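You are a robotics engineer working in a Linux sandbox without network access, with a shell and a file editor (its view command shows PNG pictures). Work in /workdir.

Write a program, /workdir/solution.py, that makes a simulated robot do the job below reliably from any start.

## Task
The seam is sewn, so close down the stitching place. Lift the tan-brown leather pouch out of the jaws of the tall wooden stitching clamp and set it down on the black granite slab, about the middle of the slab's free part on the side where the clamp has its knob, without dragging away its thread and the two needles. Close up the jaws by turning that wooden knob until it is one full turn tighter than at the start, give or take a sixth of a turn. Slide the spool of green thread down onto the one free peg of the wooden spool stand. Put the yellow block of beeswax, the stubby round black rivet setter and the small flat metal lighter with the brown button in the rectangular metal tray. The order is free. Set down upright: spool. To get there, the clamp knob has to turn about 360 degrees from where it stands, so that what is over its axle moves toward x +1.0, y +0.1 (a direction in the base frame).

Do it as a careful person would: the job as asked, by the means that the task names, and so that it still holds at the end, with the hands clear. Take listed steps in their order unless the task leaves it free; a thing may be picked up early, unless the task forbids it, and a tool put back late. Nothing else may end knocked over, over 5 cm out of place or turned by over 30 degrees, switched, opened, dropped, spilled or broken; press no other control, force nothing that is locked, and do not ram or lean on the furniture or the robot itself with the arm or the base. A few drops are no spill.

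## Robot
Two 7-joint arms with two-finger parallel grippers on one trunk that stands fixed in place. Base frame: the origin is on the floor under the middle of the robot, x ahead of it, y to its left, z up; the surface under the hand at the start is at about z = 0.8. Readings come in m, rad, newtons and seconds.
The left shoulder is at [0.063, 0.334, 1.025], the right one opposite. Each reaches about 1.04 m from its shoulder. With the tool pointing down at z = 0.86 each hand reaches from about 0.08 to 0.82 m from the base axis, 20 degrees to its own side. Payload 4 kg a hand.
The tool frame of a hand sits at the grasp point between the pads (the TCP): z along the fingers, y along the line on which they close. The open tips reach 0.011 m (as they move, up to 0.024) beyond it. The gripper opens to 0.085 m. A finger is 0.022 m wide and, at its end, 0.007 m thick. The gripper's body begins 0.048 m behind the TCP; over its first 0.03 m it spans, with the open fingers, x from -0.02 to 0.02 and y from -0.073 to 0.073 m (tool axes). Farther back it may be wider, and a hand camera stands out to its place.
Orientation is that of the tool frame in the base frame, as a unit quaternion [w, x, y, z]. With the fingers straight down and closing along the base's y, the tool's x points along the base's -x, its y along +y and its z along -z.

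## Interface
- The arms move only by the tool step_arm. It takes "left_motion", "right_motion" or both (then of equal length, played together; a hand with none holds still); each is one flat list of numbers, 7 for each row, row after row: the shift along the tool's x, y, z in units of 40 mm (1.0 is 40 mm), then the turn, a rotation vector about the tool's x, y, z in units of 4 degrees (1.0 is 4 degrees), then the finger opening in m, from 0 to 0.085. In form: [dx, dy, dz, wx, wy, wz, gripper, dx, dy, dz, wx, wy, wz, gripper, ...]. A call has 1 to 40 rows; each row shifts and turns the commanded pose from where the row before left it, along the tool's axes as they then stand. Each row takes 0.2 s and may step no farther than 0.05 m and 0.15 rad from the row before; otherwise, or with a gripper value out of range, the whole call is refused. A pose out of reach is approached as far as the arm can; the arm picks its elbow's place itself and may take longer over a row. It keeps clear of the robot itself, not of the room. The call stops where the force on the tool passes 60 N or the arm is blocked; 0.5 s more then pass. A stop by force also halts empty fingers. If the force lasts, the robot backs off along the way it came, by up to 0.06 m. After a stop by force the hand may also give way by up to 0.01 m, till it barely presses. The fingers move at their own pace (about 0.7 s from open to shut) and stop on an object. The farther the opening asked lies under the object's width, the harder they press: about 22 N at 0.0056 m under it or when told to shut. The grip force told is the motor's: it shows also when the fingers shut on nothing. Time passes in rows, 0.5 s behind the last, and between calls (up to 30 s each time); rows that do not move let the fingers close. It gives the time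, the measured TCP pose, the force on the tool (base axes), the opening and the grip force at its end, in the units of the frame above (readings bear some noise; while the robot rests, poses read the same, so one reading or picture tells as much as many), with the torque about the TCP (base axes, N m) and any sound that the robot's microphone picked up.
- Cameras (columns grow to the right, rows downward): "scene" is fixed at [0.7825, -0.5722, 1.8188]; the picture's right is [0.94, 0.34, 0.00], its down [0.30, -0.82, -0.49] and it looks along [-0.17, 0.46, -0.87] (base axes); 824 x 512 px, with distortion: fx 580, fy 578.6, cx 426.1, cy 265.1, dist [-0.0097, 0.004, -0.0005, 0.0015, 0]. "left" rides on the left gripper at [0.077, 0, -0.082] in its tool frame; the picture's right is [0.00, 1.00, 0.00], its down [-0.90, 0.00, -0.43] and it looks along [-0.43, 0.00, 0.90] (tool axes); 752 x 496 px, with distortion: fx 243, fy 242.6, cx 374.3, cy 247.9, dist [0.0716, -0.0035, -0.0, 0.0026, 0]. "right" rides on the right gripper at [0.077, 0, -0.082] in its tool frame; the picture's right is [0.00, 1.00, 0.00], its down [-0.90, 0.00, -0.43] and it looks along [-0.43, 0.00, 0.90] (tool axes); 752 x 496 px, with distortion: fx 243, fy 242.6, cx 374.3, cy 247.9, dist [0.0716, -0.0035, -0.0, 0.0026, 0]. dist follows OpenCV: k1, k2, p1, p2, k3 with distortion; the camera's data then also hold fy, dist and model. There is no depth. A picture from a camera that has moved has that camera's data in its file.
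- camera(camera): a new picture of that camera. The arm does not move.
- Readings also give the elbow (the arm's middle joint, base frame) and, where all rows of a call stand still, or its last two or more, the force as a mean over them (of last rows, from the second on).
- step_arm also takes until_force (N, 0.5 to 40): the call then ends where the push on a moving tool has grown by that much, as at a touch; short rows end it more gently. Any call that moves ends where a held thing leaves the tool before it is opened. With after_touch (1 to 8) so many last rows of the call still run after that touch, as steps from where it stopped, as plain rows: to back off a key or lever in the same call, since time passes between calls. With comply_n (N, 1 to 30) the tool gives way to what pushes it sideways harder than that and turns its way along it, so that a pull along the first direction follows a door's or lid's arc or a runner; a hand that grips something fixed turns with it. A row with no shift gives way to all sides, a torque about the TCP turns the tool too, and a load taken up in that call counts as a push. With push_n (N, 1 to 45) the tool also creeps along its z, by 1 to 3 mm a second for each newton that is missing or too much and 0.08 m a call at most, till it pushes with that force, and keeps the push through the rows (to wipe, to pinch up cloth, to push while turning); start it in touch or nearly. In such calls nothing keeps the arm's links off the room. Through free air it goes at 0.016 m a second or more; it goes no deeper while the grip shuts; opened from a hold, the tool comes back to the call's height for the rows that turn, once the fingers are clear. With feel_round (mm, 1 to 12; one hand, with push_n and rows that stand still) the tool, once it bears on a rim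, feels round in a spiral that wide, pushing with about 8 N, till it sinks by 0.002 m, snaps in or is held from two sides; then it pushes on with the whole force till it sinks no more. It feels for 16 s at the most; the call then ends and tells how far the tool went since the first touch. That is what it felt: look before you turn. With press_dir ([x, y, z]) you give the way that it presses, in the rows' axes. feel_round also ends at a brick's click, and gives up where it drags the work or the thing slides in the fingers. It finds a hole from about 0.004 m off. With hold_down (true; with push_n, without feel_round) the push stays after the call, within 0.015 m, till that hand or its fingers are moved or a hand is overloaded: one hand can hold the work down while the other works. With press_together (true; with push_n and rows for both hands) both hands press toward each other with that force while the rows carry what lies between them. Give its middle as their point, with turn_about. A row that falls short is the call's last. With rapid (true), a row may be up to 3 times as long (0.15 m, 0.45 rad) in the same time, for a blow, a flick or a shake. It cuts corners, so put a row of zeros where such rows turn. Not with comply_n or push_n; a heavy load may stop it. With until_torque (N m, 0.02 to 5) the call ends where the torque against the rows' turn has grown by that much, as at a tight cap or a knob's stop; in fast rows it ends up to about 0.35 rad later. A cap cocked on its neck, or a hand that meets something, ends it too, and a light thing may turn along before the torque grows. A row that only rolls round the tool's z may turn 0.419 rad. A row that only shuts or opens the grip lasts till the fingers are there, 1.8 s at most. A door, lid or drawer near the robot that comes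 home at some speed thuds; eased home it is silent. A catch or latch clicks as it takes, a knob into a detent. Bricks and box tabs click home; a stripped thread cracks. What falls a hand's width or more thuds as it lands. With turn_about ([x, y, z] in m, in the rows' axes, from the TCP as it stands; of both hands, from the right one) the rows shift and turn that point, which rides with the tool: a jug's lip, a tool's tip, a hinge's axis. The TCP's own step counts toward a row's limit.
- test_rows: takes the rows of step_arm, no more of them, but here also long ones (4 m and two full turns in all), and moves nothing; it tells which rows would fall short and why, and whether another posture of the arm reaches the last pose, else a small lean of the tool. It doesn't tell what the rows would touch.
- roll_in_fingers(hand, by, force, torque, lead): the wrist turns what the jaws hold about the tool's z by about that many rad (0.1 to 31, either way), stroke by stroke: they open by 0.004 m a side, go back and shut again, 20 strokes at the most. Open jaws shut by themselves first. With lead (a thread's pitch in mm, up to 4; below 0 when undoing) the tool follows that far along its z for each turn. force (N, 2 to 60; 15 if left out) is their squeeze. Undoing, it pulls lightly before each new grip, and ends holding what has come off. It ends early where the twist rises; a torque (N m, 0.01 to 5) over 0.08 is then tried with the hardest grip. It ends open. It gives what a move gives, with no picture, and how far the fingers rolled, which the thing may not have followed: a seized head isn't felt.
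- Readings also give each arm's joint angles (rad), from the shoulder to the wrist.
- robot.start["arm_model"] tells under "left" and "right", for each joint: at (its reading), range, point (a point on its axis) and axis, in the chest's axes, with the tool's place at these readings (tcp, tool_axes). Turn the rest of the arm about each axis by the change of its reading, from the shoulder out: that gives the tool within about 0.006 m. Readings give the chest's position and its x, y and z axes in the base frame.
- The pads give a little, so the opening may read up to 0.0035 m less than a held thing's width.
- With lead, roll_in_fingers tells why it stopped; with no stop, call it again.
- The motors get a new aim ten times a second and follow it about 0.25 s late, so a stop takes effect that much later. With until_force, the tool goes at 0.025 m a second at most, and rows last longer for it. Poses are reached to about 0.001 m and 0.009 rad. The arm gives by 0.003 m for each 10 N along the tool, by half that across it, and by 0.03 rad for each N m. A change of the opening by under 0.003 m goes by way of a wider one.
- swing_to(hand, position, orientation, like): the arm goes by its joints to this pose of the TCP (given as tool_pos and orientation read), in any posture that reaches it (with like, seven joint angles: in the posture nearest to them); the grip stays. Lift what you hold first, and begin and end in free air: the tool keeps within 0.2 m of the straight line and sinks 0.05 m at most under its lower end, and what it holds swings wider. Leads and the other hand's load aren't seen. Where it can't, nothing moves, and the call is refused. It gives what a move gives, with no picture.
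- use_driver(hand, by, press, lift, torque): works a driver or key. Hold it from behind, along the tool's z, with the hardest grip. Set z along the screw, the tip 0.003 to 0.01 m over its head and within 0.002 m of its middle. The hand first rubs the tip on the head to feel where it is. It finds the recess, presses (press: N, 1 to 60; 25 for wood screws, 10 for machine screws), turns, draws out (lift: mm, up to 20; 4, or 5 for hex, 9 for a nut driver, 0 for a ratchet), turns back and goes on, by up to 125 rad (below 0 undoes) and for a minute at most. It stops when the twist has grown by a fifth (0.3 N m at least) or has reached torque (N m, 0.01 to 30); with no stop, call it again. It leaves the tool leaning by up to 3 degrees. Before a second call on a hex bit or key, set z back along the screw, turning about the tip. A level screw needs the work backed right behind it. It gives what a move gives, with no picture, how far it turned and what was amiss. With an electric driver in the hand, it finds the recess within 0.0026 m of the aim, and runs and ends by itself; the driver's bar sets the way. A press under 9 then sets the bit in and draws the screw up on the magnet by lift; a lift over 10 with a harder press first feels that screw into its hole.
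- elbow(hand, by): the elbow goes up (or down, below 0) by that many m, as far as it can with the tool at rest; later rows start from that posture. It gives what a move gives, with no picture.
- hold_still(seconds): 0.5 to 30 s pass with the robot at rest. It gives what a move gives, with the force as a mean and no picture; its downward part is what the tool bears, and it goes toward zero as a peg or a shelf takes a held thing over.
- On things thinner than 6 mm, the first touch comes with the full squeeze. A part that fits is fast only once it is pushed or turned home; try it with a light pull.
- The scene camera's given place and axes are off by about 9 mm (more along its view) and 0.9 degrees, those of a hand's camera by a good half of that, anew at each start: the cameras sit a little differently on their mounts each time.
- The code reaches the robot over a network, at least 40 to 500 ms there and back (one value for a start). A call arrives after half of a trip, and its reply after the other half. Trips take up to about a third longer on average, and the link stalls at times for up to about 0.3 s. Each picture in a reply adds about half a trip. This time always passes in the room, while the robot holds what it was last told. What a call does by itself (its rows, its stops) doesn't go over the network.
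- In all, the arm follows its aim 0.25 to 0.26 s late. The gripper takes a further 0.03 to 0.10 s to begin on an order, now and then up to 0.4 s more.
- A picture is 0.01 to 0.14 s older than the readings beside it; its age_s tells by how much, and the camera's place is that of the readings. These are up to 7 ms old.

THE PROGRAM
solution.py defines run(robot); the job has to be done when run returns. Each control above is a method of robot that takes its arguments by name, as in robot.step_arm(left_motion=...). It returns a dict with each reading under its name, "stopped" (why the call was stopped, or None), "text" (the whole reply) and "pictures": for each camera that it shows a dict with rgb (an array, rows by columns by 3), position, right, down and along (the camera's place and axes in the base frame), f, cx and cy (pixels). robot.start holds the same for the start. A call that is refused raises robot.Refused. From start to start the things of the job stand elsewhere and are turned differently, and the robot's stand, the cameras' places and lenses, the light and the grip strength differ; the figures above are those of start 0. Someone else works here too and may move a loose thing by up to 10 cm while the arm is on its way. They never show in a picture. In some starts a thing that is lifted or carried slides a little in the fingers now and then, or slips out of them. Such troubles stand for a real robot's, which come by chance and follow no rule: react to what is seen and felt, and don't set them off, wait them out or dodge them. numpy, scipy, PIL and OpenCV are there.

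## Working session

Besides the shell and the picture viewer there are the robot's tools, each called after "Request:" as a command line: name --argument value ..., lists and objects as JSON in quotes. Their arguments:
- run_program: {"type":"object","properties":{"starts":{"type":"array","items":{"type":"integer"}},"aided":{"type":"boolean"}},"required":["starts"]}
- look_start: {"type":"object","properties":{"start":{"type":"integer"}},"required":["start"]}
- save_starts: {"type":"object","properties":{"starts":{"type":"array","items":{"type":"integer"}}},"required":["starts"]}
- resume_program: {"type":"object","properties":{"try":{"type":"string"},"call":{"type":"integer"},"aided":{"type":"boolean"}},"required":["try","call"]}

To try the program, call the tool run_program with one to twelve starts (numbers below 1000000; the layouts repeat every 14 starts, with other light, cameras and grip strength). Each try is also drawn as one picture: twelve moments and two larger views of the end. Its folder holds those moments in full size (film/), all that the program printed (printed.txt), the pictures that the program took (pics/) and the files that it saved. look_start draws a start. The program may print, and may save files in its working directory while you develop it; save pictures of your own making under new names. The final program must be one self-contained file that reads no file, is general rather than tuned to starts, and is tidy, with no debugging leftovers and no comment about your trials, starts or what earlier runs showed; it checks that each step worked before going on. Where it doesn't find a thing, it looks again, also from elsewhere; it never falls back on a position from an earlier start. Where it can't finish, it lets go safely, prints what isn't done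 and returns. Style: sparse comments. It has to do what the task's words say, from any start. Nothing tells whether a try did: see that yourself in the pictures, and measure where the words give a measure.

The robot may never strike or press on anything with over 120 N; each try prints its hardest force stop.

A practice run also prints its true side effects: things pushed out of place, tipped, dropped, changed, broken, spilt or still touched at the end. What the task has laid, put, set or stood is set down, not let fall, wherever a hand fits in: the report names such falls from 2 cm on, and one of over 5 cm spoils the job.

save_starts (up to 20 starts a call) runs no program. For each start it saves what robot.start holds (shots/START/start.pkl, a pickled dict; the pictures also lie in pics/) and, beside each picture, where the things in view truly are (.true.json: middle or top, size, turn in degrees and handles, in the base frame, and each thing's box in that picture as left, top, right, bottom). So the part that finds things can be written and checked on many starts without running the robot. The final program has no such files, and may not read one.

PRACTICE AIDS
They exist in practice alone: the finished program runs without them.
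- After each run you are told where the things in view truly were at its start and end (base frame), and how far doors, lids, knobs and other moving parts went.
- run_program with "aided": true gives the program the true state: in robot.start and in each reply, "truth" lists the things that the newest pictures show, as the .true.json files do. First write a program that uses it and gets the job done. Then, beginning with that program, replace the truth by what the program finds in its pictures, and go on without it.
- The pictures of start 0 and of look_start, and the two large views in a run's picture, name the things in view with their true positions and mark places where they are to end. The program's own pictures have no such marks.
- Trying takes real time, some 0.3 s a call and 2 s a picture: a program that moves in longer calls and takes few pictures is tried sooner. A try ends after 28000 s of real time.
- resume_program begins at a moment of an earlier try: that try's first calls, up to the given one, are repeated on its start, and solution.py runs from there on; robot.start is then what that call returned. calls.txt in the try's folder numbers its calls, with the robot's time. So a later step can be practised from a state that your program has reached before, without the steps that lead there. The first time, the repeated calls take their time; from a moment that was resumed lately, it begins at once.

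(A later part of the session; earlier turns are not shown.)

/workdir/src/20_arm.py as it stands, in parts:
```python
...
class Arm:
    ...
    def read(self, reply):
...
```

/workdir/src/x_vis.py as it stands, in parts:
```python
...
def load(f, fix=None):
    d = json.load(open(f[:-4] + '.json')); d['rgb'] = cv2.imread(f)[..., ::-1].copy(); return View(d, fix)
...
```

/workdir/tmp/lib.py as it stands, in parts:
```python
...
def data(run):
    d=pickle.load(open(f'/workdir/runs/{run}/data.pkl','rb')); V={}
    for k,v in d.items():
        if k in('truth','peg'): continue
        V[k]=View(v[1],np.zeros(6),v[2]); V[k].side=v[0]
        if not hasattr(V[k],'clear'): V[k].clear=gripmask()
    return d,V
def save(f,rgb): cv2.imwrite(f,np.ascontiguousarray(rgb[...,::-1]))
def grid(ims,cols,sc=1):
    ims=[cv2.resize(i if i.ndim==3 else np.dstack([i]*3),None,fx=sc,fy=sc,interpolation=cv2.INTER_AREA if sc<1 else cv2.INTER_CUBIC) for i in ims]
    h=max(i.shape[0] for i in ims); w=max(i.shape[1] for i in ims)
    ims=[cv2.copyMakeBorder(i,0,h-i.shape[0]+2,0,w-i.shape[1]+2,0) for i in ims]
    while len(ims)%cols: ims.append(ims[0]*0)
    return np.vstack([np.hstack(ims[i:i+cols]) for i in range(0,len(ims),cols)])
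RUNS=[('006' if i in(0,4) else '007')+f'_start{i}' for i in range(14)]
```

View /workdir/tmp/a.png

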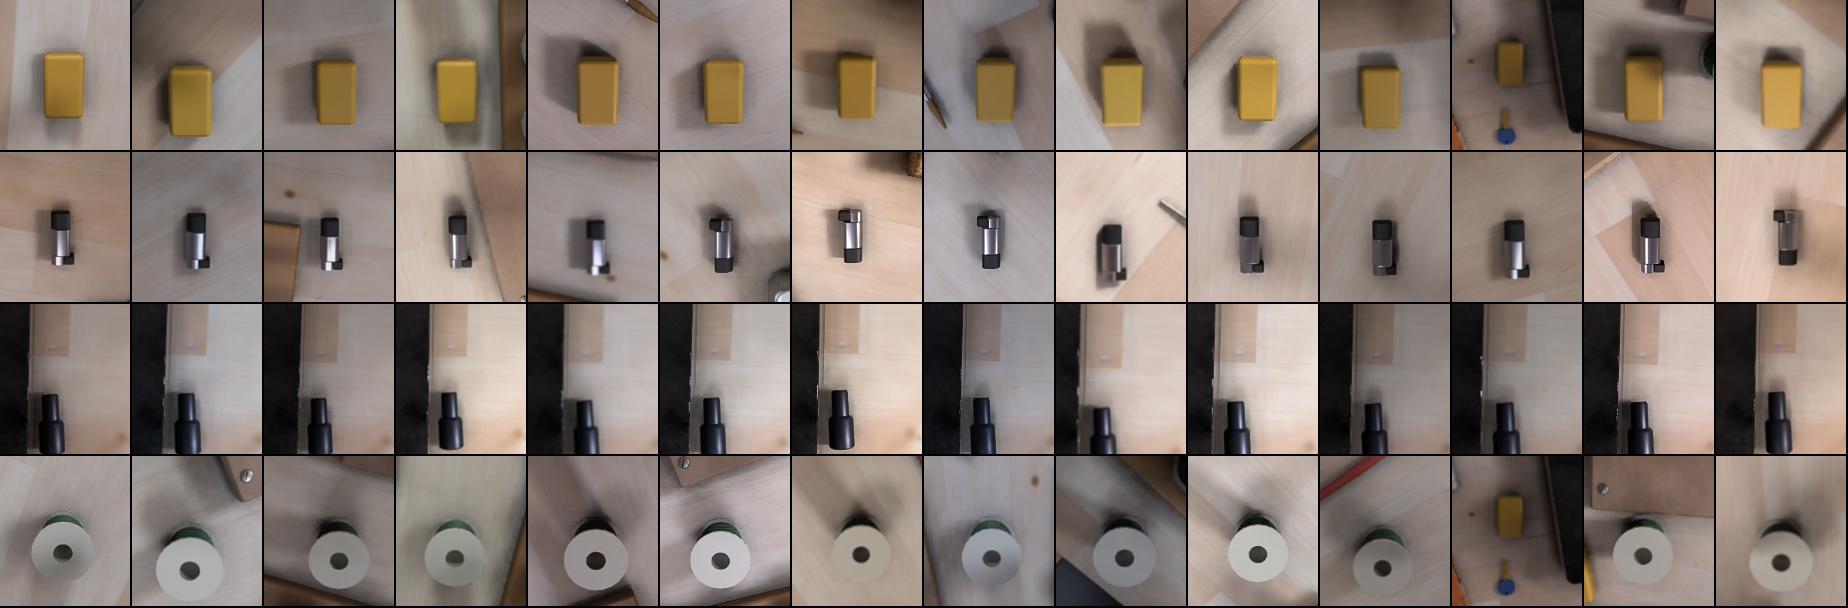

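```bash
cd /workdir; ls; ls src tmp runs; wc -l src/*.py; cat src/10_geom.py src/20_arm.py
```

```text
pics
runs
shots
solution.py
src
start0
tmp
runs:
002_start3
003_start3
004_start3
005_start0
006_start0
006_start4
007_start1
007_start10
007_start11
007_start12
007_start13
007_start2
007_start3
007_start5
007_start6
007_start7
007_start8
007_start9

src:
10_geom.py
20_arm.py
30_view.py
35_calib.py
e1.py
e2.py
e3.py
e4.py
x_base.py
x_vis.py

tmp:
a.png
b.png
lib.py
m.py
m0.png
m12.png
m4.png
m8.png
mont.py
t.py
   59 src/10_geom.py
  103 src/20_arm.py
   39 src/30_view.py
   40 src/35_calib.py
   23 src/e1.py
   41 src/e2.py
   40 src/e3.py
   38 src/e4.py
   94 src/x_base.py
   55 src/x_vis.py
  532 total
"""Close down a leather stitching place with a two-armed robot."""
import cv2
import numpy as np
from scipy.optimize import least_squares, minimize
from scipy.spatial.transform import Rotation

UP = np.array([0.0, 0.0, 1.0])
DEG = np.pi / 180
OPEN = 0.085


class Trouble(Exception):
    """A step did not work out; it may be tried again."""


def unit(v):
    v = np.asarray(v, float)
    return v / np.linalg.norm(v)


def rot(v):
    return cv2.Rodrigues(np.asarray(v, float))[0]


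def rotvec(R):
    return Rotation.from_matrix(R).as_rotvec()


def heading(angle):
    return np.array([np.cos(angle), np.sin(angle), 0.0])


def bearing(v):
    return np.arctan2(v[1], v[0])


def wrap(angle, period=2 * np.pi):
    return (angle + period / 2) % period - period / 2


def at_height(p, z):
    return np.array([p[0], p[1], z], float)


def apart(p, q):
    return np.hypot(p[0] - q[0], p[1] - q[1])


def frame(z, x):
    z = unit(z)
    x = unit(np.asarray(x, float) - np.dot(x, z) * z)
    return np.column_stack([x, np.cross(z, x), z])


def downward(yaw, tilt=0.0):
    """Tool pointing down, its camera on the side of yaw and its tips tilted that way."""
    return frame(heading(yaw) * np.sin(tilt) - UP * np.cos(tilt), heading(yaw))


def tip_reach(opening):
    """How far the finger tips stand beyond the TCP."""
    return np.interp(opening, [0, 0.025, 0.045, 0.065, OPEN], [0.024, 0.0238, 0.022, 0.018, 0.011])


class Arm:
    def __init__(self, robot, side):
        self.robot, self.side = robot, side
        self.sign = 1 if side == "left" else -1
        model = robot.start["arm_model"][side]
        points = np.array(model["point"])
        self.shoulder = points[1] + robot.start["chest position"]
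        self.upper, self.fore, self.hand = (
            np.linalg.norm(a - b) for a, b in ((points[1], points[3]), (points[3], points[5]), (points[5], model["tcp"])))
        self.turn_sign = np.sign(model["axis"][0][2])
        self.mount = np.zeros(6)
        self.read(robot.start)
        self.aim = self.p, self.R
        self.grip = OPEN

    def read(self, reply):
        key = self.side + "_"
        w, x, y, z = reply[key + "orientation"]
        self.p, self.R = np.array(reply[key + "tool_pos"]), Rotation.from_quat([x, y, z, w]).as_matrix()
        self.force, self.moment = np.array(reply[key + "force"]), np.array(reply[key + "moment"])
        self.width, self.squeeze = reply[key + "width"], reply[key + "grasp_force"]
        self.elbow, self.joints = np.array(reply[key + "elbow"]), np.array(reply[key + "joint angles"])
        return reply["stopped"]

    def posture(self, p, R):
        """Wrist and highest elbow for a tool pose, or None where it is out of reach."""
        wrist = p - R[:, 2] * self.hand
        d = np.linalg.norm(wrist - self.shoulder)
        if not 0.28 < d < self.upper + self.fore - 0.012 or apart(wrist, self.shoulder) < 0.13:
            return None
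        line = (wrist - self.shoulder) / d
        along = (d * d + self.upper ** 2 - self.fore ** 2) / (2 * d)
        elbow = self.shoulder + line * along + unit(UP - line * line[2]) * np.sqrt(self.upper ** 2 - along ** 2)
        return (wrist, elbow) if unit(wrist - elbow) @ R[:, 2] > np.cos(1.98) else None

    def roll(self, p, R):
        """About the angle of the last joint: zero with the camera on the side away from the shoulder."""
        out = heading(bearing(p - R[:, 2] * self.hand - self.shoulder))
        across = np.cross(out, UP)
        return np.arctan2(R[:, 1] @ out + R[:, 1] @ UP * (R[:, 2] @ out), R[:, 1] @ across)

    def path(self, poses, step=0.04, turn=0.12, rest=0, **options):
        """Straight lines through the poses; tells why the arm stopped, if it did."""
        rows = []
        p0, R0 = self.aim
        for p, R in poses:
            w = rotvec(R0.T @ R)
            n = int(np.ceil(max(1, np.linalg.norm(p - p0) / step, np.linalg.norm(w) / turn)))
            for i in range(n):
                shift = (R0 @ rot(w * i / n)).T @ (p - p0) / n
                rows.append(np.r_[shift / 0.04, w / n / (4 * DEG), self.grip])
            p0, R0 = p, R
        rows += [np.r_[np.zeros(6), self.grip]] * rest
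        self.aim = p0, R0
        for i in range(0, len(rows), 40):
            motion = {self.side + "_motion": np.ravel(rows[i:i + 40]).tolist()}
            stopped = self.read(self.robot.step_arm(**motion, **options))
            if stopped:
                self.aim = self.p, self.R
                return stopped
        return None

    def move(self, p, R=None, **options):
        return self.path([(np.array(p, float), self.aim[1] if R is None else R)], **options)

    def shift(self, by, **options):
        return self.move(self.aim[0] + by, **options)

    def trim(self, p, R, within=0.0008):
        """Take out what is left between the measured pose and this one."""
        for _ in range(3):
            off, askew = p - self.p, rotvec(R @ self.R.T)
            if np.linalg.norm(off) > 0.02 or np.linalg.norm(askew) > 0.1:
                raise Trouble(f"the {self.side} hand did not get to its place")
            if np.linalg.norm(askew) < 0.012:
                if np.linalg.norm(off) < within:
                    return
                askew = np.zeros(3)
            self.move(self.aim[0] + off, rot(askew) @ self.aim[1], rest=1)

    def fingers(self, opening):
        self.grip = float(np.clip(opening, 0, OPEN))
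        return self.path([self.aim])

    def home(self):
        """Swing to the side, into a posture with the elbow up and the joints far from their ends."""
        yaw = self.sign * 25 * DEG
        p, R = at_height(self.shoulder + heading(yaw) * 0.34, 1.18), downward(yaw)
        if np.linalg.norm(self.p - p) > 0.01 or abs(self.joints[2]) > 0.5 or abs(self.joints[6]) > 0.5:
            like = [float(yaw * self.turn_sign), 0.1, 0, 1.4, 0, 1.65, 0]
            x, y, z, w = Rotation.from_matrix(R).as_quat().tolist()
            self.read(self.robot.swing_to(hand=self.side, position=p.tolist(), orientation=[w, x, y, z], like=like))
            self.aim = self.p, self.R

    def look(self):
        return View(self.robot.camera(camera=self.side)["pictures"][self.side], self.mount, self.width)
```

```bash
cd /workdir; cat src/30_view.py src/35_calib.py tmp/lib.py tmp/mont.py; cat src/e4*.py
```

```text
class View:
    """A picture of a hand camera with its geometry."""

    def __init__(self, picture, mount, opening):
        self.rgb = np.ascontiguousarray(picture["rgb"], np.uint8)
        u, _, vt = np.linalg.svd(np.column_stack([picture["right"], picture["down"], picture["along"]]))
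        self.given = np.array(picture["position"], float), u @ vt
        f = picture["f"]
        self.K = np.array([[f, 0, picture["cx"]], [0, picture.get("fy", f), picture["cy"]], [0, 0, 1]], float)
        self.dist = np.array(picture.get("dist", np.zeros(5)), float)
        self.opening = opening
        self.remount(mount)

    def remount(self, mount):
        p, R = self.given
        self.p, self.R = p + R @ mount[:3], R @ rot(mount[3:])

    def project(self, points):
        c = (np.asarray(points, float) - self.p) @ self.R
        z = np.maximum(c[..., 2], 1e-3)
        x, y = np.clip(c[..., 0] / z, -2, 2), np.clip(c[..., 1] / z, -2, 2)
        r = x * x + y * y
        k1, k2, p1, p2, k3 = self.dist
        g = 1 + r * (k1 + r * (k2 + r * k3))
        u = x * g + 2 * p1 * x * y + p2 * (r + 2 * x * x)
        v = y * g + 2 * p2 * x * y + p1 * (r + 2 * y * y)
        return np.stack([self.K[0, 0] * u + self.K[0, 2], self.K[1, 1] * v + self.K[1, 2]], -1)

    def directions(self, pixels):
        pixels = np.asarray(pixels, float).reshape(-1, 1, 2)
        n = cv2.undistortPointsIter(pixels, self.K, self.dist, None, None, (3, 30, 1e-6)).reshape(-1, 2)
        d = np.c_[n, np.ones(len(n))]
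        return d / np.linalg.norm(d, axis=1)[:, None]

    def hit(self, pixels, z):
        d = self.directions(pixels) @ self.R.T
        return self.p + d * ((z - self.p[2]) / d[:, 2:])


def calibrate(views):
    """Find how the camera really sits on its mount, and the bench's height, from points seen in several views."""
    sift = cv2.SIFT_create(2000, contrastThreshold=0.012, enable_precise_upscale=True)
    features = []
    for view in views:
        points, codes = sift.detectAndCompute(cv2.cvtColor(view.rgb, cv2.COLOR_RGB2GRAY), view.clear)
        features.append((view.directions([k.pt for k in points]), codes))
    pairs = [(i, j, features[i][0][m.queryIdx], features[j][0][m.trainIdx])
             for i in range(len(views)) for j in range(i)
             for m, second in cv2.BFMatcher().knnMatch(features[i][1], features[j][1], k=2)
             if m.distance < 0.75 * second.distance]
    first, second, ray1, ray2 = map(np.array, zip(*pairs))

    def meet(mount):
        for view in views:
            view.remount(mount)
        P, R = np.array([v.p for v in views]), np.array([v.R for v in views])
        a, b = np.einsum("nij,nj->ni", R[first], ray1), np.einsum("nij,nj->ni", R[second], ray2)
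        base, n = P[second] - P[first], np.cross(a, b)
        nn = (n * n).sum(1) + 1e-9
        s, t = (np.cross(base, b) * n).sum(1) / nn, (np.cross(base, a) * n).sum(1) / nn
        pixels = (base * n).sum(1) / np.sqrt(nn) / np.hypot(s, t) * views[0].K[0, 0]
        height = P[first, 2] + a[:, 2] * s
        return pixels, height, (np.minimum(s, t) > 0.08) & (nn > 0.01) & (height > 0.7)

    mount = np.zeros(6)
    for gate in (15, 4, 1.5):
        pixels, height, sound = meet(mount)
        good = sound & (abs(pixels) < gate)
        mount = least_squares(lambda m: np.r_[meet(m)[0][good], m / 0.03], mount,
                              loss="cauchy", f_scale=gate / 6, x_scale=0.01).x
    pixels, height, _ = meet(mount)
    print('CAL', good.sum(), np.median(abs(pixels[good])).round(3), mount.round(4))
    counts, edges = np.histogram(height[good], np.arange(0.7, 0.9, 0.004))
    level = edges[counts.argmax()] + 0.002
    for _ in range(3):
        level = np.median(height[good & (abs(height - level) < 0.004)])
    return mount, level


import glob,pickle,json,os,sys,time
for f in sorted(glob.glob('/workdir/src/[1-9]*.py')): exec(compile(open(f).read(),f,'exec'))
np.set_printoptions(precision=4, suppress=True, linewidth=170)
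def gripmask():
    m = np.full((496, 752), 255, np.uint8)
    cv2.fillPoly(m, [np.array([(0,440),(100,345),(190,330),(255,262),(310,262),(310,385),(440,385),(440,262),(495,262),(565,330),(650,345),(752,440),(752,496),(0,496)])], 0); return m
def data(run):
    d=pickle.load(open(f'/workdir/runs/{run}/data.pkl','rb')); V={}
    for k,v in d.items():
        if k in('truth','peg'): continue
        V[k]=View(v[1],np.zeros(6),v[2]); V[k].side=v[0]
        if not hasattr(V[k],'clear'): V[k].clear=gripmask()
    return d,V
def save(f,rgb): cv2.imwrite(f,np.ascontiguousarray(rgb[...,::-1]))
def grid(ims,cols,sc=1):
    ims=[cv2.resize(i if i.ndim==3 else np.dstack([i]*3),None,fx=sc,fy=sc,interpolation=cv2.INTER_AREA if sc<1 else cv2.INTER_CUBIC) for i in ims]
    h=max(i.shape[0] for i in ims); w=max(i.shape[1] for i in ims)
    ims=[cv2.copyMakeBorder(i,0,h-i.shape[0]+2,0,w-i.shape[1]+2,0) for i in ims]
    while len(ims)%cols: ims.append(ims[0]*0)
    return np.vstack([np.hstack(ims[i:i+cols]) for i in range(0,len(ims),cols)])
RUNS=[('006' if i in(0,4) else '007')+f'_start{i}' for i in range(14)]
import sys,cv2,numpy as np,os
# mont.py out cols scale gamma files...
out,cols,sc,g=sys.argv[1],int(sys.argv[2]),float(sys.argv[3]),float(sys.argv[4])
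ims=[]
for f in sys.argv[5:]:
    crop=None
    if '@' in f: f,c=f.split('@'); crop=list(map(int,c.split(',')))
    im=cv2.imread(f)
    if crop: im=im[crop[1]:crop[3],crop[0]:crop[2]]
    im=cv2.resize(im,None,fx=sc,fy=sc,interpolation=cv2.INTER_CUBIC if sc>1 else cv2.INTER_AREA)
    im=(255*(im/255)**g).astype(np.uint8)
    cv2.putText(im,os.path.basename(f)[:-4],(4,14),0,0.45,(0,255,255),1); ims.append(im)
h=max(i.shape[0] for i in ims); w=max(i.shape[1] for i in ims)
ims=[cv2.copyMakeBorder(i,0,h-i.shape[0],0,w-i.shape[1],0) for i in ims]
while len(ims)%cols: ims.append(ims[0]*0)
cv2.imwrite(out,np.vstack([np.hstack(ims[i:i+cols]) for i in range(0,len(ims),cols)]))
SURVEY = [(0.32, 0.10, 1.22, 0, 28), (0.28, 0.02, 1.14, 50, 3), (0.42, -0.08, 1.13, -10, 52), (0.32, -0.22, 1.15, -75, 10), (0.38, -0.26, 1.24, -10, 30)]
def run(robot):
    T = {t['name']: t for t in robot.start['truth'] if 'centre' in t and not (t['name'] == 'thread spool' and t['centre'][2] > 0.83)}
    peg = np.array([t['top'] for t in robot.start['truth'] if 'sixth' in t['name']][0])
    L, Rr = Arm(robot, 'left'), Arm(robot, 'right')
    import pickle
    out = {'truth': T, 'peg': peg}
    def shot(a, name):
        r = robot.camera(camera=a.side); out[name] = (a.side, r['pictures'][a.side], a.width, a.p, a.R)
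    L.home(); Rr.home()
    ex = heading(3.4 * DEG); ey = np.cross(UP, ex)
    K = np.array(T['clamp knob']['centre']); P = np.array(T['unstitched key pouch']['centre'])
    def go(a, p, R, z=1.0):
        a.path([(at_height(a.aim[0], max(z, a.aim[0][2])), a.aim[1]), (at_height(p, max(z, p[2])), R), (np.array(p), R)], rest=3)
    for a in (L, Rr):
        for i, (x, y, z, yaw, tilt) in enumerate(SURVEY):
            a.move(at_height(a.shoulder + [x, y * a.sign, 0], z), downward(yaw * DEG * a.sign, tilt * DEG), rest=3); shot(a, f'{a.side}{i}')
        for n in (['beeswax block', 'thread spool'] if a is L else ['mini lighter', 'scrap tray']):
            c = np.array(T[n]['centre']); h = bearing(c - a.shoulder)
            yaw = T[n]['yaw'] * DEG + (np.pi / 2 if n != 'beeswax block' else 0); yaw = h + wrap(yaw - h, np.pi)
            R = downward(yaw, 10 * DEG)
            go(a, c + UP * (0.12 if n == 'scrap tray' else 0.085), R); shot(a, n.split()[1])
        if a is L:
            for i, yaw in enumerate((-60, 10)):
                R = downward(yaw * DEG, 10 * DEG); go(a, peg + UP * 0.11 + heading(yaw * DEG) * (0.0 if i else 0.01), R, 0.93); shot(a, f'peg{i}')
        if (a is L) == (P[1] > 0.1):
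            d = heading(-6 * DEG) * np.cos(42 * DEG) - UP * np.sin(42 * DEG); G = P - 0.042 * ex + 0.014 * UP
            go(a, P - ex * 0.13 - ey * 0.07 + UP * 0.05, frame(ex + ey * 0.45 - UP * 0.45, UP), 1.13); shot(a, 'pouch0')
            go(a, G - d * 0.055, frame(d, UP), 1.12); shot(a, 'pouch1')
            a.shift(-ex * 0.1)
        if a is Rr:
            S = np.array(T['rivet setter']['centre'])
            go(a, S + [0, -0.008, 0.08], downward(2 * DEG, 27 * DEG)); shot(a, 'setter')
            R = frame(ey - UP * 0.5 + ex * 0.3, UP); go(a, K - R[:, 2] * 0.13, R, 0.97); shot(a, 'knob0')
            R = frame(ey - UP * 0.3 + ex * 0.15, UP); a.move(K - R[:, 2] * 0.07 - UP * 0.005, R, rest=3); shot(a, 'knob1'); e = a.elbow; a.read(robot.elbow(hand='right', by=0.3)); print(e, a.elbow, a.joints)
            a.shift(-ey * 0.06)
        a.move(at_height(a.aim[0], 1.15)); a.home()
    pickle.dump(out, open('data.pkl', 'wb'))
```

```bash
cd /workdir; cat src/x_base.py src/x_vis.py src/e2.py src/e3.py; cat tmp/t.py; python -c "
import json
for t in json.load(open('shots/0/pics/000_scene.true.json')) if True else []: print(t)
" | head -60; ls shots/0 shots/0/pics runs/007_start1 runs/007_start1/pics
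```

```text
import numpy as np, cv2, pickle
from scipy.spatial.transform import Rotation as Rot
np.set_printoptions(precision=4, suppress=True, linewidth=160)
UP = np.array([0., 0., 1.])
def unit(v):
    v = np.asarray(v, float); return v / np.linalg.norm(v)
def rot(v):
    return cv2.Rodrigues(np.asarray(v, float))[0]
def rotvec(R):
    return Rot.from_matrix(R).as_rotvec()
def frame(z, x):
    z = unit(z); x = unit(np.asarray(x, float) - np.dot(x, z) * z)
    return np.column_stack([x, np.cross(z, x), z])
def heading(a):
    return np.array([np.cos(a), np.sin(a), 0.])
class Chain:
    def __init__(s, m, cp, ca):
        C = np.array(ca).T; c = np.array(cp)
        s.at = np.array(m['at']); s.lo, s.hi = np.array(m['range']).T
        s.pt = np.array(m['point']) @ C.T + c; s.ax = np.array(m['axis']) @ C.T
        s.ax /= np.linalg.norm(s.ax, axis=1)[:, None]
        s.tcp = C @ m['tcp'] + c; s.R = C @ np.array(m['tool_axes']).T
    def fk(s, q):
        R = np.eye(3); t = np.zeros(3); P = np.empty((7, 3)); A = np.empty((7, 3))
        for i in range(7):
            P[i] = R @ s.pt[i] + t; A[i] = R @ s.ax[i]
            R = R @ rot(s.ax[i] * (q[i] - s.at[i])); t = P[i] - R @ s.pt[i]
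        return R @ s.tcp + t, R @ s.R, P, A
    def ik(s, p, R, q, n=60, margin=0.08):
        q = np.array(q, float)
        for _ in range(n):
            p0, R0, P, A = s.fk(q)
            e = np.r_[p - p0, 0.3 * cv2.Rodrigues(R @ R0.T)[0].ravel()]
            if np.linalg.norm(e) < 5e-4: return q
            J = np.vstack([np.cross(A, p0 - P).T, 0.3 * A.T])
            d = J.T @ np.linalg.solve(J @ J.T + 4e-4 * np.eye(6), e)
            q = np.clip(q + d * min(1, 0.4 / np.abs(d).max()), s.lo + margin, s.hi - margin)
        return None
class Arm:
    def __init__(s, robot, side):
        s.robot, s.side = robot, side
        st = robot.start
        s.take(st); s.grip = min(0.085, s.width); s.cp, s.cR = s.p, s.R
        s.chain = Chain(st['arm_model'][side], st['chest position'], st['chest axes'])
    def natural(s, p, R):
        sh = s.chain.pt[1]; w = p - R[:, 2] * 0.31 - sh; h = np.arctan2(w[1], w[0])
        best = None
        for q5, q6 in ((0, 1.2), (1.3, 1.2), (-1.3, 1.2), (0, -0.5)):
            q = s.chain.ik(p, R, [h * s.chain.ax[0][2], 0.6, 0, 1.4, q5, q6, 0])
            if q is not None:
                c = abs(q[2]) + 0.3 * abs(q[4]) + 0.3 * abs(q[6])
                if best is None or c < best[0]: best = c, q
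        return None if best is None else best[1]
    def take(s, r):
        k = s.side + '_'; s.r = r
        s.p = np.array(r[k + 'tool_pos']); w, x, y, z = r[k + 'orientation']
        s.R = Rot.from_quat([x, y, z, w]).as_matrix()
        s.q = np.array(r[k + 'joint angles']); s.width = r[k + 'width']; s.f = np.array(r[k + 'force']); s.m = np.array(r[k + 'moment'])
        return r
    def rows(s, poses, step=0.04, turn=0.12):
        p0, R0 = s.cp, s.cR; out = []
        for p, R in poses:
            w = rotvec(R0.T @ R); n = int(max(1, np.ceil(np.linalg.norm(p - p0) / step), np.ceil(np.linalg.norm(w) / turn)))
            for i in range(n):
                Ri = R0 @ rot(w * i / n)
                out.append(np.r_[Ri.T @ (p - p0) / n / 0.04, w / n / np.radians(4), s.grip])
            p0, R0 = p, R
        return np.array(out)
    def path(s, poses, step=0.04, turn=0.12, **k):
        rows = s.rows(poses, step, turn); s.cp, s.cR = poses[-1]
        for i in range(0, len(rows), 40):
            r = s.take(s.robot.step_arm(**{s.side + '_motion': rows[i:i + 40].ravel().tolist()}, **k))
            if r['stopped']: print('STOP', r['stopped'][:70]); s.cp, s.cR = s.p, s.R; break
        return r
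    def move(s, p, R=None, **k):
        return s.path([(np.array(p, float), s.cR if R is None else R)], **k)
    def exact(s, p, R=None, **k):
        p = np.array(p, float); r = s.move(p, R, **k)
        for _ in range(2):
            if r['stopped'] or np.linalg.norm(s.p - p) < 0.0008: break
            r = s.move(s.cp + p - s.p)
        return r
    def fingers(s, w):
        s.grip = w
        return s.take(s.robot.step_arm(**{s.side + '_motion': [0, 0, 0, 0, 0, 0, w]}))
    def swing(s, p, R, like=None):
        x, y, z, w = Rot.from_matrix(R).as_quat()
        like = s.natural(np.array(p), R) if like is None else like; s.cp, s.cR = np.array(p), R
        k = {} if like is None else dict(like=[float(a) for a in like])
        return s.take(s.robot.swing_to(hand=s.side, position=[float(a) for a in p], orientation=[w, x, y, z], **k))
    def show(s, t=''):
        print(t, 'p', s.p, 'err', ((s.p - s.cp) * 1000).round(1), (rotvec(s.R @ s.cR.T) * 1000).round(), 'w', s.width, s.r[s.side + '_grasp_force'], 'f', s.f, 'm', s.m)
def truth(robot, n):
    return [t for t in robot.start['truth'] if n in t['name']]
import json
from scipy.optimize import least_squares
class View:
    def __init__(s, d, fix=None):
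        s.rgb = d['rgb']; s.raw_p = np.array(d['position'], float)
        M = np.column_stack([d['right'], d['down'], d['along']]); U, _, V = np.linalg.svd(M); s.raw_R = U @ V
        s.K = np.array([[d['f'], 0, d['cx']], [0, d.get('fy', d['f']), d['cy']], [0, 0, 1.]]); s.dist = np.array(d.get('dist', [0]*5), float)
        s.correct(np.zeros(6) if fix is None else fix)
    def correct(s, fix):
        s.p = s.raw_p + s.raw_R @ fix[:3]; s.R = s.raw_R @ rot(fix[3:6])
    def project(s, X):
        c = (np.asarray(X, float) - s.p) @ s.R; z = np.maximum(c[..., 2], 1e-3)
        x, y = np.clip(c[..., 0] / z, -2.5, 2.5), np.clip(c[..., 1] / z, -2.5, 2.5); r = x * x + y * y; k1, k2, p1, p2, k3 = s.dist
        g = 1 + r * (k1 + r * (k2 + r * k3))
        u = x * g + 2 * p1 * x * y + p2 * (r + 2 * x * x); v = y * g + p1 * (r + 2 * y * y) + 2 * p2 * x * y
        return np.stack([s.K[0, 0] * u + s.K[0, 2], s.K[1, 1] * v + s.K[1, 2]], -1)
    def local(s, uv):
        n = cv2.undistortPointsIter(np.asarray(uv, float).reshape(-1, 1, 2), s.K, s.dist, None, None, (3, 30, 1e-6)).reshape(-1, 2)
        d = np.c_[n, np.ones(len(n))]; return d / np.linalg.norm(d, axis=1)[:, None]
    def rays(s, uv): return s.local(uv) @ s.R.T
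    def hit(s, uv, o, n=UP):
        d = s.rays(uv); o = np.array([0, 0, o]) if np.isscalar(o) else np.array(o)
        return s.p + d * (((o - s.p) @ n) / (d @ n))[:, None]
def load(f, fix=None):
    d = json.load(open(f[:-4] + '.json')); d['rgb'] = cv2.imread(f)[..., ::-1].copy(); return View(d, fix)
def gripmask():
    m = np.full((496, 752), 255, np.uint8)
    cv2.fillPoly(m, [np.array([(0,440),(100,345),(190,330),(255,262),(310,262),(310,385),(440,385),(440,262),(495,262),(565,330),(650,345),(752,440),(752,496),(0,496)])], 0); return m
def calib(views, verbose=True):
    sift = cv2.SIFT_create(2500, contrastThreshold=0.012, enable_precise_upscale=True); F = []
    for v in views:
        k, d = sift.detectAndCompute(cv2.cvtColor(v.rgb, cv2.COLOR_RGB2GRAY), gripmask()); F.append((v.local([a.pt for a in k]), d))
    I, J, A, B = [], [], [], []
    for i in range(len(views)):
        for j in range(i):
            if np.linalg.norm(views[i].p - views[j].p) < 0.03: continue
            m = [a for a, b in cv2.BFMatcher().knnMatch(F[i][1], F[j][1], k=2) if a.distance < 0.75 * b.distance]
            for a in m: I.append(i); J.append(j); A.append(F[i][0][a.queryIdx]); B.append(F[j][0][a.trainIdx])
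    I, J, A, B = map(np.array, (I, J, A, B))
    def geo(x):
        for v in views: v.correct(x)
        P = np.array([v.p for v in views]); R = np.array([v.R for v in views])
        a = np.einsum('nij,nj->ni', R[I], A); b = np.einsum('nij,nj->ni', R[J], B); t = P[J] - P[I]
        n = np.cross(a, b); nn = (n * n).sum(1) + 1e-9
        s = (np.cross(t, b) * n).sum(1) / nn; u = (np.cross(t, a) * n).sum(1) / nn
        return (t * n).sum(1) / np.sqrt(nn) / np.hypot(s, u) * 243, P[I] + a * s[:, None], np.minimum(s, u)
    x = np.zeros(6)
    for gate in (15, 4, 1.5):
        e, X, s = geo(x); ok = (abs(e) < gate) & (s > 0.08) & (X[:, 2] > 0.7) & (X[:, 2] < 1.15)
        r = least_squares(lambda x: np.r_[geo(x)[0][ok], x / 0.03], x, loss='cauchy', f_scale=gate / 5, x_scale=0.01); x = r.x
    e, X, s = geo(x)
    if verbose:
        z = X[ok, 2]; z = z[abs(z - 0.8) < 0.012]
        print(len(e), ok.sum(), 'mad', np.median(abs(e[ok])).round(3), 'fix', x, 'table', np.median(z).round(4), len(z), 'sd', np.sqrt(np.diag(np.linalg.inv(r.jac.T @ r.jac))) * 0.3)
    return x
def run(robot):
    P = np.array(truth(robot, 'pouch')[0]['centre']); ex = heading(np.radians(3.4)); ey = np.cross(UP, ex)
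    goal = np.array(truth(robot, 'east')[0]['top']); K = np.array(truth(robot, 'knob')[0]['centre'])
    a = Arm(robot, 'right'); l = Arm(robot, 'left')
    l.move([0.3, 0.45, 1.17])
    th = np.radians(42); d = heading(np.radians(3.4 - 9.5)) * np.cos(th) - UP * np.sin(th); R = frame(d, UP)
    G = P - 0.042 * ex + 0.014 * UP - ey * 0.0015
    a.swing(G - d * 0.1, R); a.fingers(0.03)
    a.exact(G - d * 0.03); a.exact(G, step=0.004, until_force=4); a.show('at')
    for w in (0.012, 0.0): a.fingers(w); a.show('grip')
    robot.camera(camera='right')
    for i in range(5):
        a.move(a.cp + UP * 0.012, step=0.003); a.show('lift')
        if a.f[2] < -20: return
    robot.camera(camera='right'); robot.camera(camera='scene')
    a.move(a.cp + ex * 0.02, step=0.01); a.move(a.cp - ey * 0.1, step=0.01); a.show('side')
    T = rot(ex * np.radians(45))
    end = goal + ey * 0.015 + T @ (G - P + UP * 0.026)
    a.move(end + UP * 0.04, T @ R, step=0.015); a.show('over')
    robot.camera(camera='right'); robot.camera(camera='scene')
    a.move(end - UP * 0.01, step=0.002, until_force=3); a.show('down'); print(end)
    a.fingers(0.016); a.show('open')
    robot.camera(camera='right'); robot.camera(camera='scene')
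    a.move(a.cp - ex * 0.02 - ey * 0.03, step=0.004); a.show('out')
    a.move(a.cp + UP * 0.08 - ey * 0.02); a.fingers(0.085)
    robot.camera(camera='right'); robot.camera(camera='scene')
    # knob
    psi = np.radians(45); R0 = frame(ey * np.cos(psi) - UP * np.sin(psi), UP)
    def pose(al, back=0):
        Q = rot(ey * np.radians(al)); R = Q @ R0
        return K - ey * 0.008 - R[:, 2] * (0.004 + back), R
    for k in range(3):
        a.move(*pose(-30, 0.05)); print(a.q); a.exact(*pose(-30), step=0.005, until_force=4); a.show('knob')
        robot.camera(camera='right')
        a.fingers(0.045); a.show('grip')
        for al in (-18, -6, 6):
            a.move(*pose(al), turn=0.06); a.show('turn')
        robot.camera(camera='right'); print(a.q)
        if k == 0: robot.camera(camera='scene')
        a.fingers(0.085); r = robot.camera(camera='right'); print([t['now'] for t in r['truth'] if 'knob' in t['name']])
        a.move(*pose(6, 0.05))
def run(robot):
    ex = heading(np.radians(3.4)); ey = np.cross(UP, ex)
    K = np.array(truth(robot, 'knob')[0]['centre']); S = np.array(truth(robot, 'setter')[0]['centre'])
    peg = np.array(truth(robot, 'sixth')[0]['top']); sp = [np.array(t['centre']) for t in truth(robot, 'thread spool') if t['centre'][2] < 0.83][0]
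    a = Arm(robot, 'right'); l = Arm(robot, 'left')
    Rd = frame(-UP, [1, 0, 0])
    l.swing([0.4, 0.4, 1.15], Rd)
    a.swing([0.5, -0.25, 1.1], Rd)
    # setter
    R = frame([0.45, 0, -1], [1, 0, 0]); R = rot(UP * np.radians(2)) @ rot([np.radians(8), 0, 0]) @ R
    u = heading(np.radians(3)); v = np.cross(UP, u)
    tip = S + u * 0.022 - v * 0.0065; tip[2] = 0.8075
    a.grip = 0.028
    a.move(tip - R[:, 2] * 0.024 + UP * 0.06, R); a.exact(tip - R[:, 2] * 0.024 + UP * 0.03); robot.camera(camera='right')
    a.move(tip - R[:, 2] * 0.024, step=0.002, until_force=3); a.show('setter'); print(a.p + R[:, 2] * 0.024, a.q); robot.camera(camera='right')
    a.fingers(0); a.show('grip'); a.move(a.cp - v * 0.035 + UP * 0.002, step=0.005); robot.camera(camera='right'); a.move(a.cp - UP * 0.002); a.fingers(0.03); a.move(a.cp + UP * 0.06); robot.camera(camera='right')
    # knob
    psi = np.radians(18); lag = rot(ey * np.radians(-30))
    R0 = frame(lag @ (ey * np.cos(psi) - UP * np.sin(psi)), UP)
    def pose(al, back=0):
        Q = rot(ey * np.radians(al)); R = Q @ R0
        return K + ey * (0.002 - back) - R[:, 2] * 0.017, R
    a.move(a.cp + UP * 0.1); a.grip = 0.08
    p, R = pose(-5, 0.09); a.move(p + UP * 0.05, R); a.move(p, R); robot.camera(camera='right')
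    for k in range(4):
        a.move(*pose(-5, 0.03)); a.exact(*pose(-5), step=0.005, until_force=4); a.show('knob'); print(a.q)
        if k == 0: robot.camera(camera='right')
        a.fingers(0.045); a.show('grip')
        for al in (15, 35):
            a.move(*pose(al), turn=0.06); a.show('turn')
        if k == 0: robot.camera(camera='scene')
        a.fingers(0.08); a.move(*pose(35, 0.03)); a.move(*pose(-5, 0.03)); r = robot.camera(camera='right'); print([t['now'] for t in r['truth'] if 'knob' in t['name']])
    a.move(*pose(0, 0.1)); a.move(a.cp + UP * 0.15); a.move([0.4, -0.45, 1.15], Rd)
    # spool
    l.move(sp + UP * 0.12 - [0.04, 0, 0]); robot.camera(camera='left')
    l.move(sp + UP * 0.06); l.exact(sp + UP * 0.01, step=0.01); l.fingers(0.02); l.show('spool'); robot.camera(camera='left')
    l.move(l.cp + UP * 0.09); l.move(peg + UP * 0.11 - [0.04, 0, 0]); robot.camera(camera='left'); print(l.q)
    l.exact(peg + UP * 0.088); robot.camera(camera='left')
    l.move(peg + UP * 0.028, step=0.003, until_force=4); l.show('on'); robot.camera(camera='left')
    l.fingers(0.06); l.move(l.cp + UP * 0.08); robot.camera(camera='left')
exec(open('tmp/lib.py').read())
import io,contextlib
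for run in RUNS:
    d,V=data(run); o=run[4:]
    for s in('left','right'):
        ks=[k for k in V if V[k].side==s]
        rel=np.array([(V[k].given[0]-d[k][3]) for k in ks]); Rs=np.array([V[k].given[1] for k in ks])
        A=np.concatenate([Rs,np.tile(np.eye(3),(len(ks),1,1))],2).reshape(-1,6); x,*_=np.linalg.lstsq(A,rel.ravel(),rcond=None)
        o+=f" | {(x[:3]*1e3).round(1)} b{(x[3:]*1e3).round(1)} r{(A@x-rel.ravel()).std()*1e3:.2f}"
        for mode in(0,1):
            if mode:
                for k in ks: V[k].given=(d[k][3]+V[k].given[1]@x[:3],V[k].given[1])
            b=io.StringIO()
            with contextlib.redirect_stdout(b): m,z=calibrate([V[s+str(i)] for i in range(5)])
            o+=f" {b.getvalue().split()[2]} {z:.4f}"
    print(o)
ims=[]
for k in('block','lighter','setter','spool'):
  for run in RUNS:
    d,V=data(run); ims.append(V[k].rgb[170:320,310:440])
save('tmp/a.png',grid(ims,14))
time_s
things
runs/007_start1:
calls.txt
data.pkl
film
film.png
pics
printed.txt
solution.py

runs/007_start1/pics:
000_left.json
000_left.png
000_right.json
000_right.png
000_scene.json
000_scene.png
006_left.json
006_left.png
009_left.json
009_left.png
011_left.json
011_left.png
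014_left.json
014_left.png
016_left.json
016_left.png
019_left.json
019_left.png
021_left.json
021_left.png
024_left.json
024_left.png
026_left.json
026_left.png
029_left.json
029_left.png
031_left.json
031_left.png
038_right.json
038_right.png
041_right.json
041_right.png
043_right.json
043_right.png
046_right.json
046_right.png
048_right.json
048_right.png
051_right.json
051_right.png
054_right.json
054_right.png
056_right.json
056_right.png
059_right.json
059_right.png
062_right.json
062_right.png

shots/0:
pics
start.pkl

shots/0/pics:
000_left.json
000_left.png
000_left.true.json
000_right.json
000_right.png
000_right.true.json
000_scene.json
000_scene.png
000_scene.true.json
```

View /workdir/start0/pics/000_scene.png

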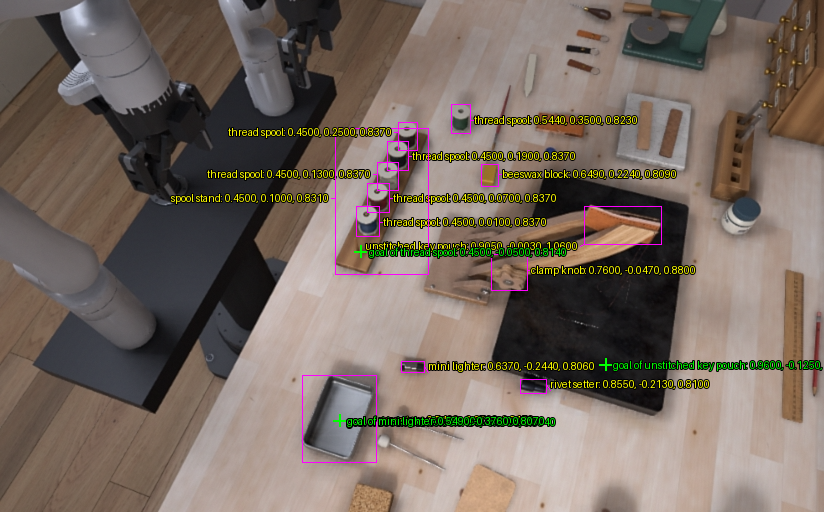

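```bash
cd /workdir; cat > tmp/t.py <<'E'
exec(open('tmp/lib.py').read())
d,V=data(RUNS[0])
save('tmp/a.png',grid([V[f'{s}{i}'].rgb for i in range(5) for s in('left','right')],2,0.85)[:1280])
save('tmp/b.png',grid([V[k].rgb for k in('left3','right3','left4','right4','pouch0','pouch1')],2,1))
print(d['truth']); print(d['peg'])
E
python tmp/t.py
```

```text
{'unstitched key pouch': {'name': 'unstitched key pouch', 'centre': [0.905, -0.003, 1.06], 'size': [0.014, 0.108, 0.052], 'yaw': -87.0, 'tilt': 0, 'foot_top_z': [1.034, 1.086]}, 'clamp knob': {'name': 'clamp knob', 'centre': [0.76, -0.047, 0.88], 'handles': [[0.76, -0.052, 0.88]], 'moves': 'turns', 'axis': [0.06, -1.0, 0.0], 'pivot': [0.76, -0.051, 0.88], 'now': 0.0, 'shut_open': [-660.0, 1800.0]}, 'thread spool': {'name': 'thread spool', 'centre': [0.544, 0.35, 0.823], 'size': [0.041, 0.041, 0.047], 'yaw': 22.0, 'tilt': 0, 'foot_top_z': [0.8, 0.847]}, 'beeswax block': {'name': 'beeswax block', 'centre': [0.649, 0.224, 0.809], 'size': [0.05, 0.03, 0.018], 'yaw': -83.0, 'tilt': 0, 'foot_top_z': [0.8, 0.818]}, 'rivet setter': {'name': 'rivet setter', 'centre': [0.855, -0.213, 0.81], 'size': [0.02, 0.02, 0.044], 'yaw': -85.0, 'tilt': 90, 'foot_top_z': [0.798, 0.821]}, 'scrap tray': {'name': 'scrap tray', 'centre': [0.549, -0.376, 0.815], 'size': [0.13, 0.09, 0.03], 'yaw': -88.0, 'tilt': 0, 'foot_top_z': [0.8, 0.83]}, 'mini lighter': {'name': 'mini lighter', 'centre': [0.637, -0.244, 0.806], 'size': [0.015, 0.041, 0.013], 'yaw': 100.0, 'tilt': 0, 'foot_top_z': [0.8, 0.813]}, 'spool stand': {'name': 'spool stand', 'centre': [0.45, 0.1, 0.831], 'size': [0.38, 0.07, 0.062], 'yaw': -90.0, 'tilt': 0, 'foot_top_z': [0.8, 0.862]}}
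[ 0.45  -0.05   0.814]
```

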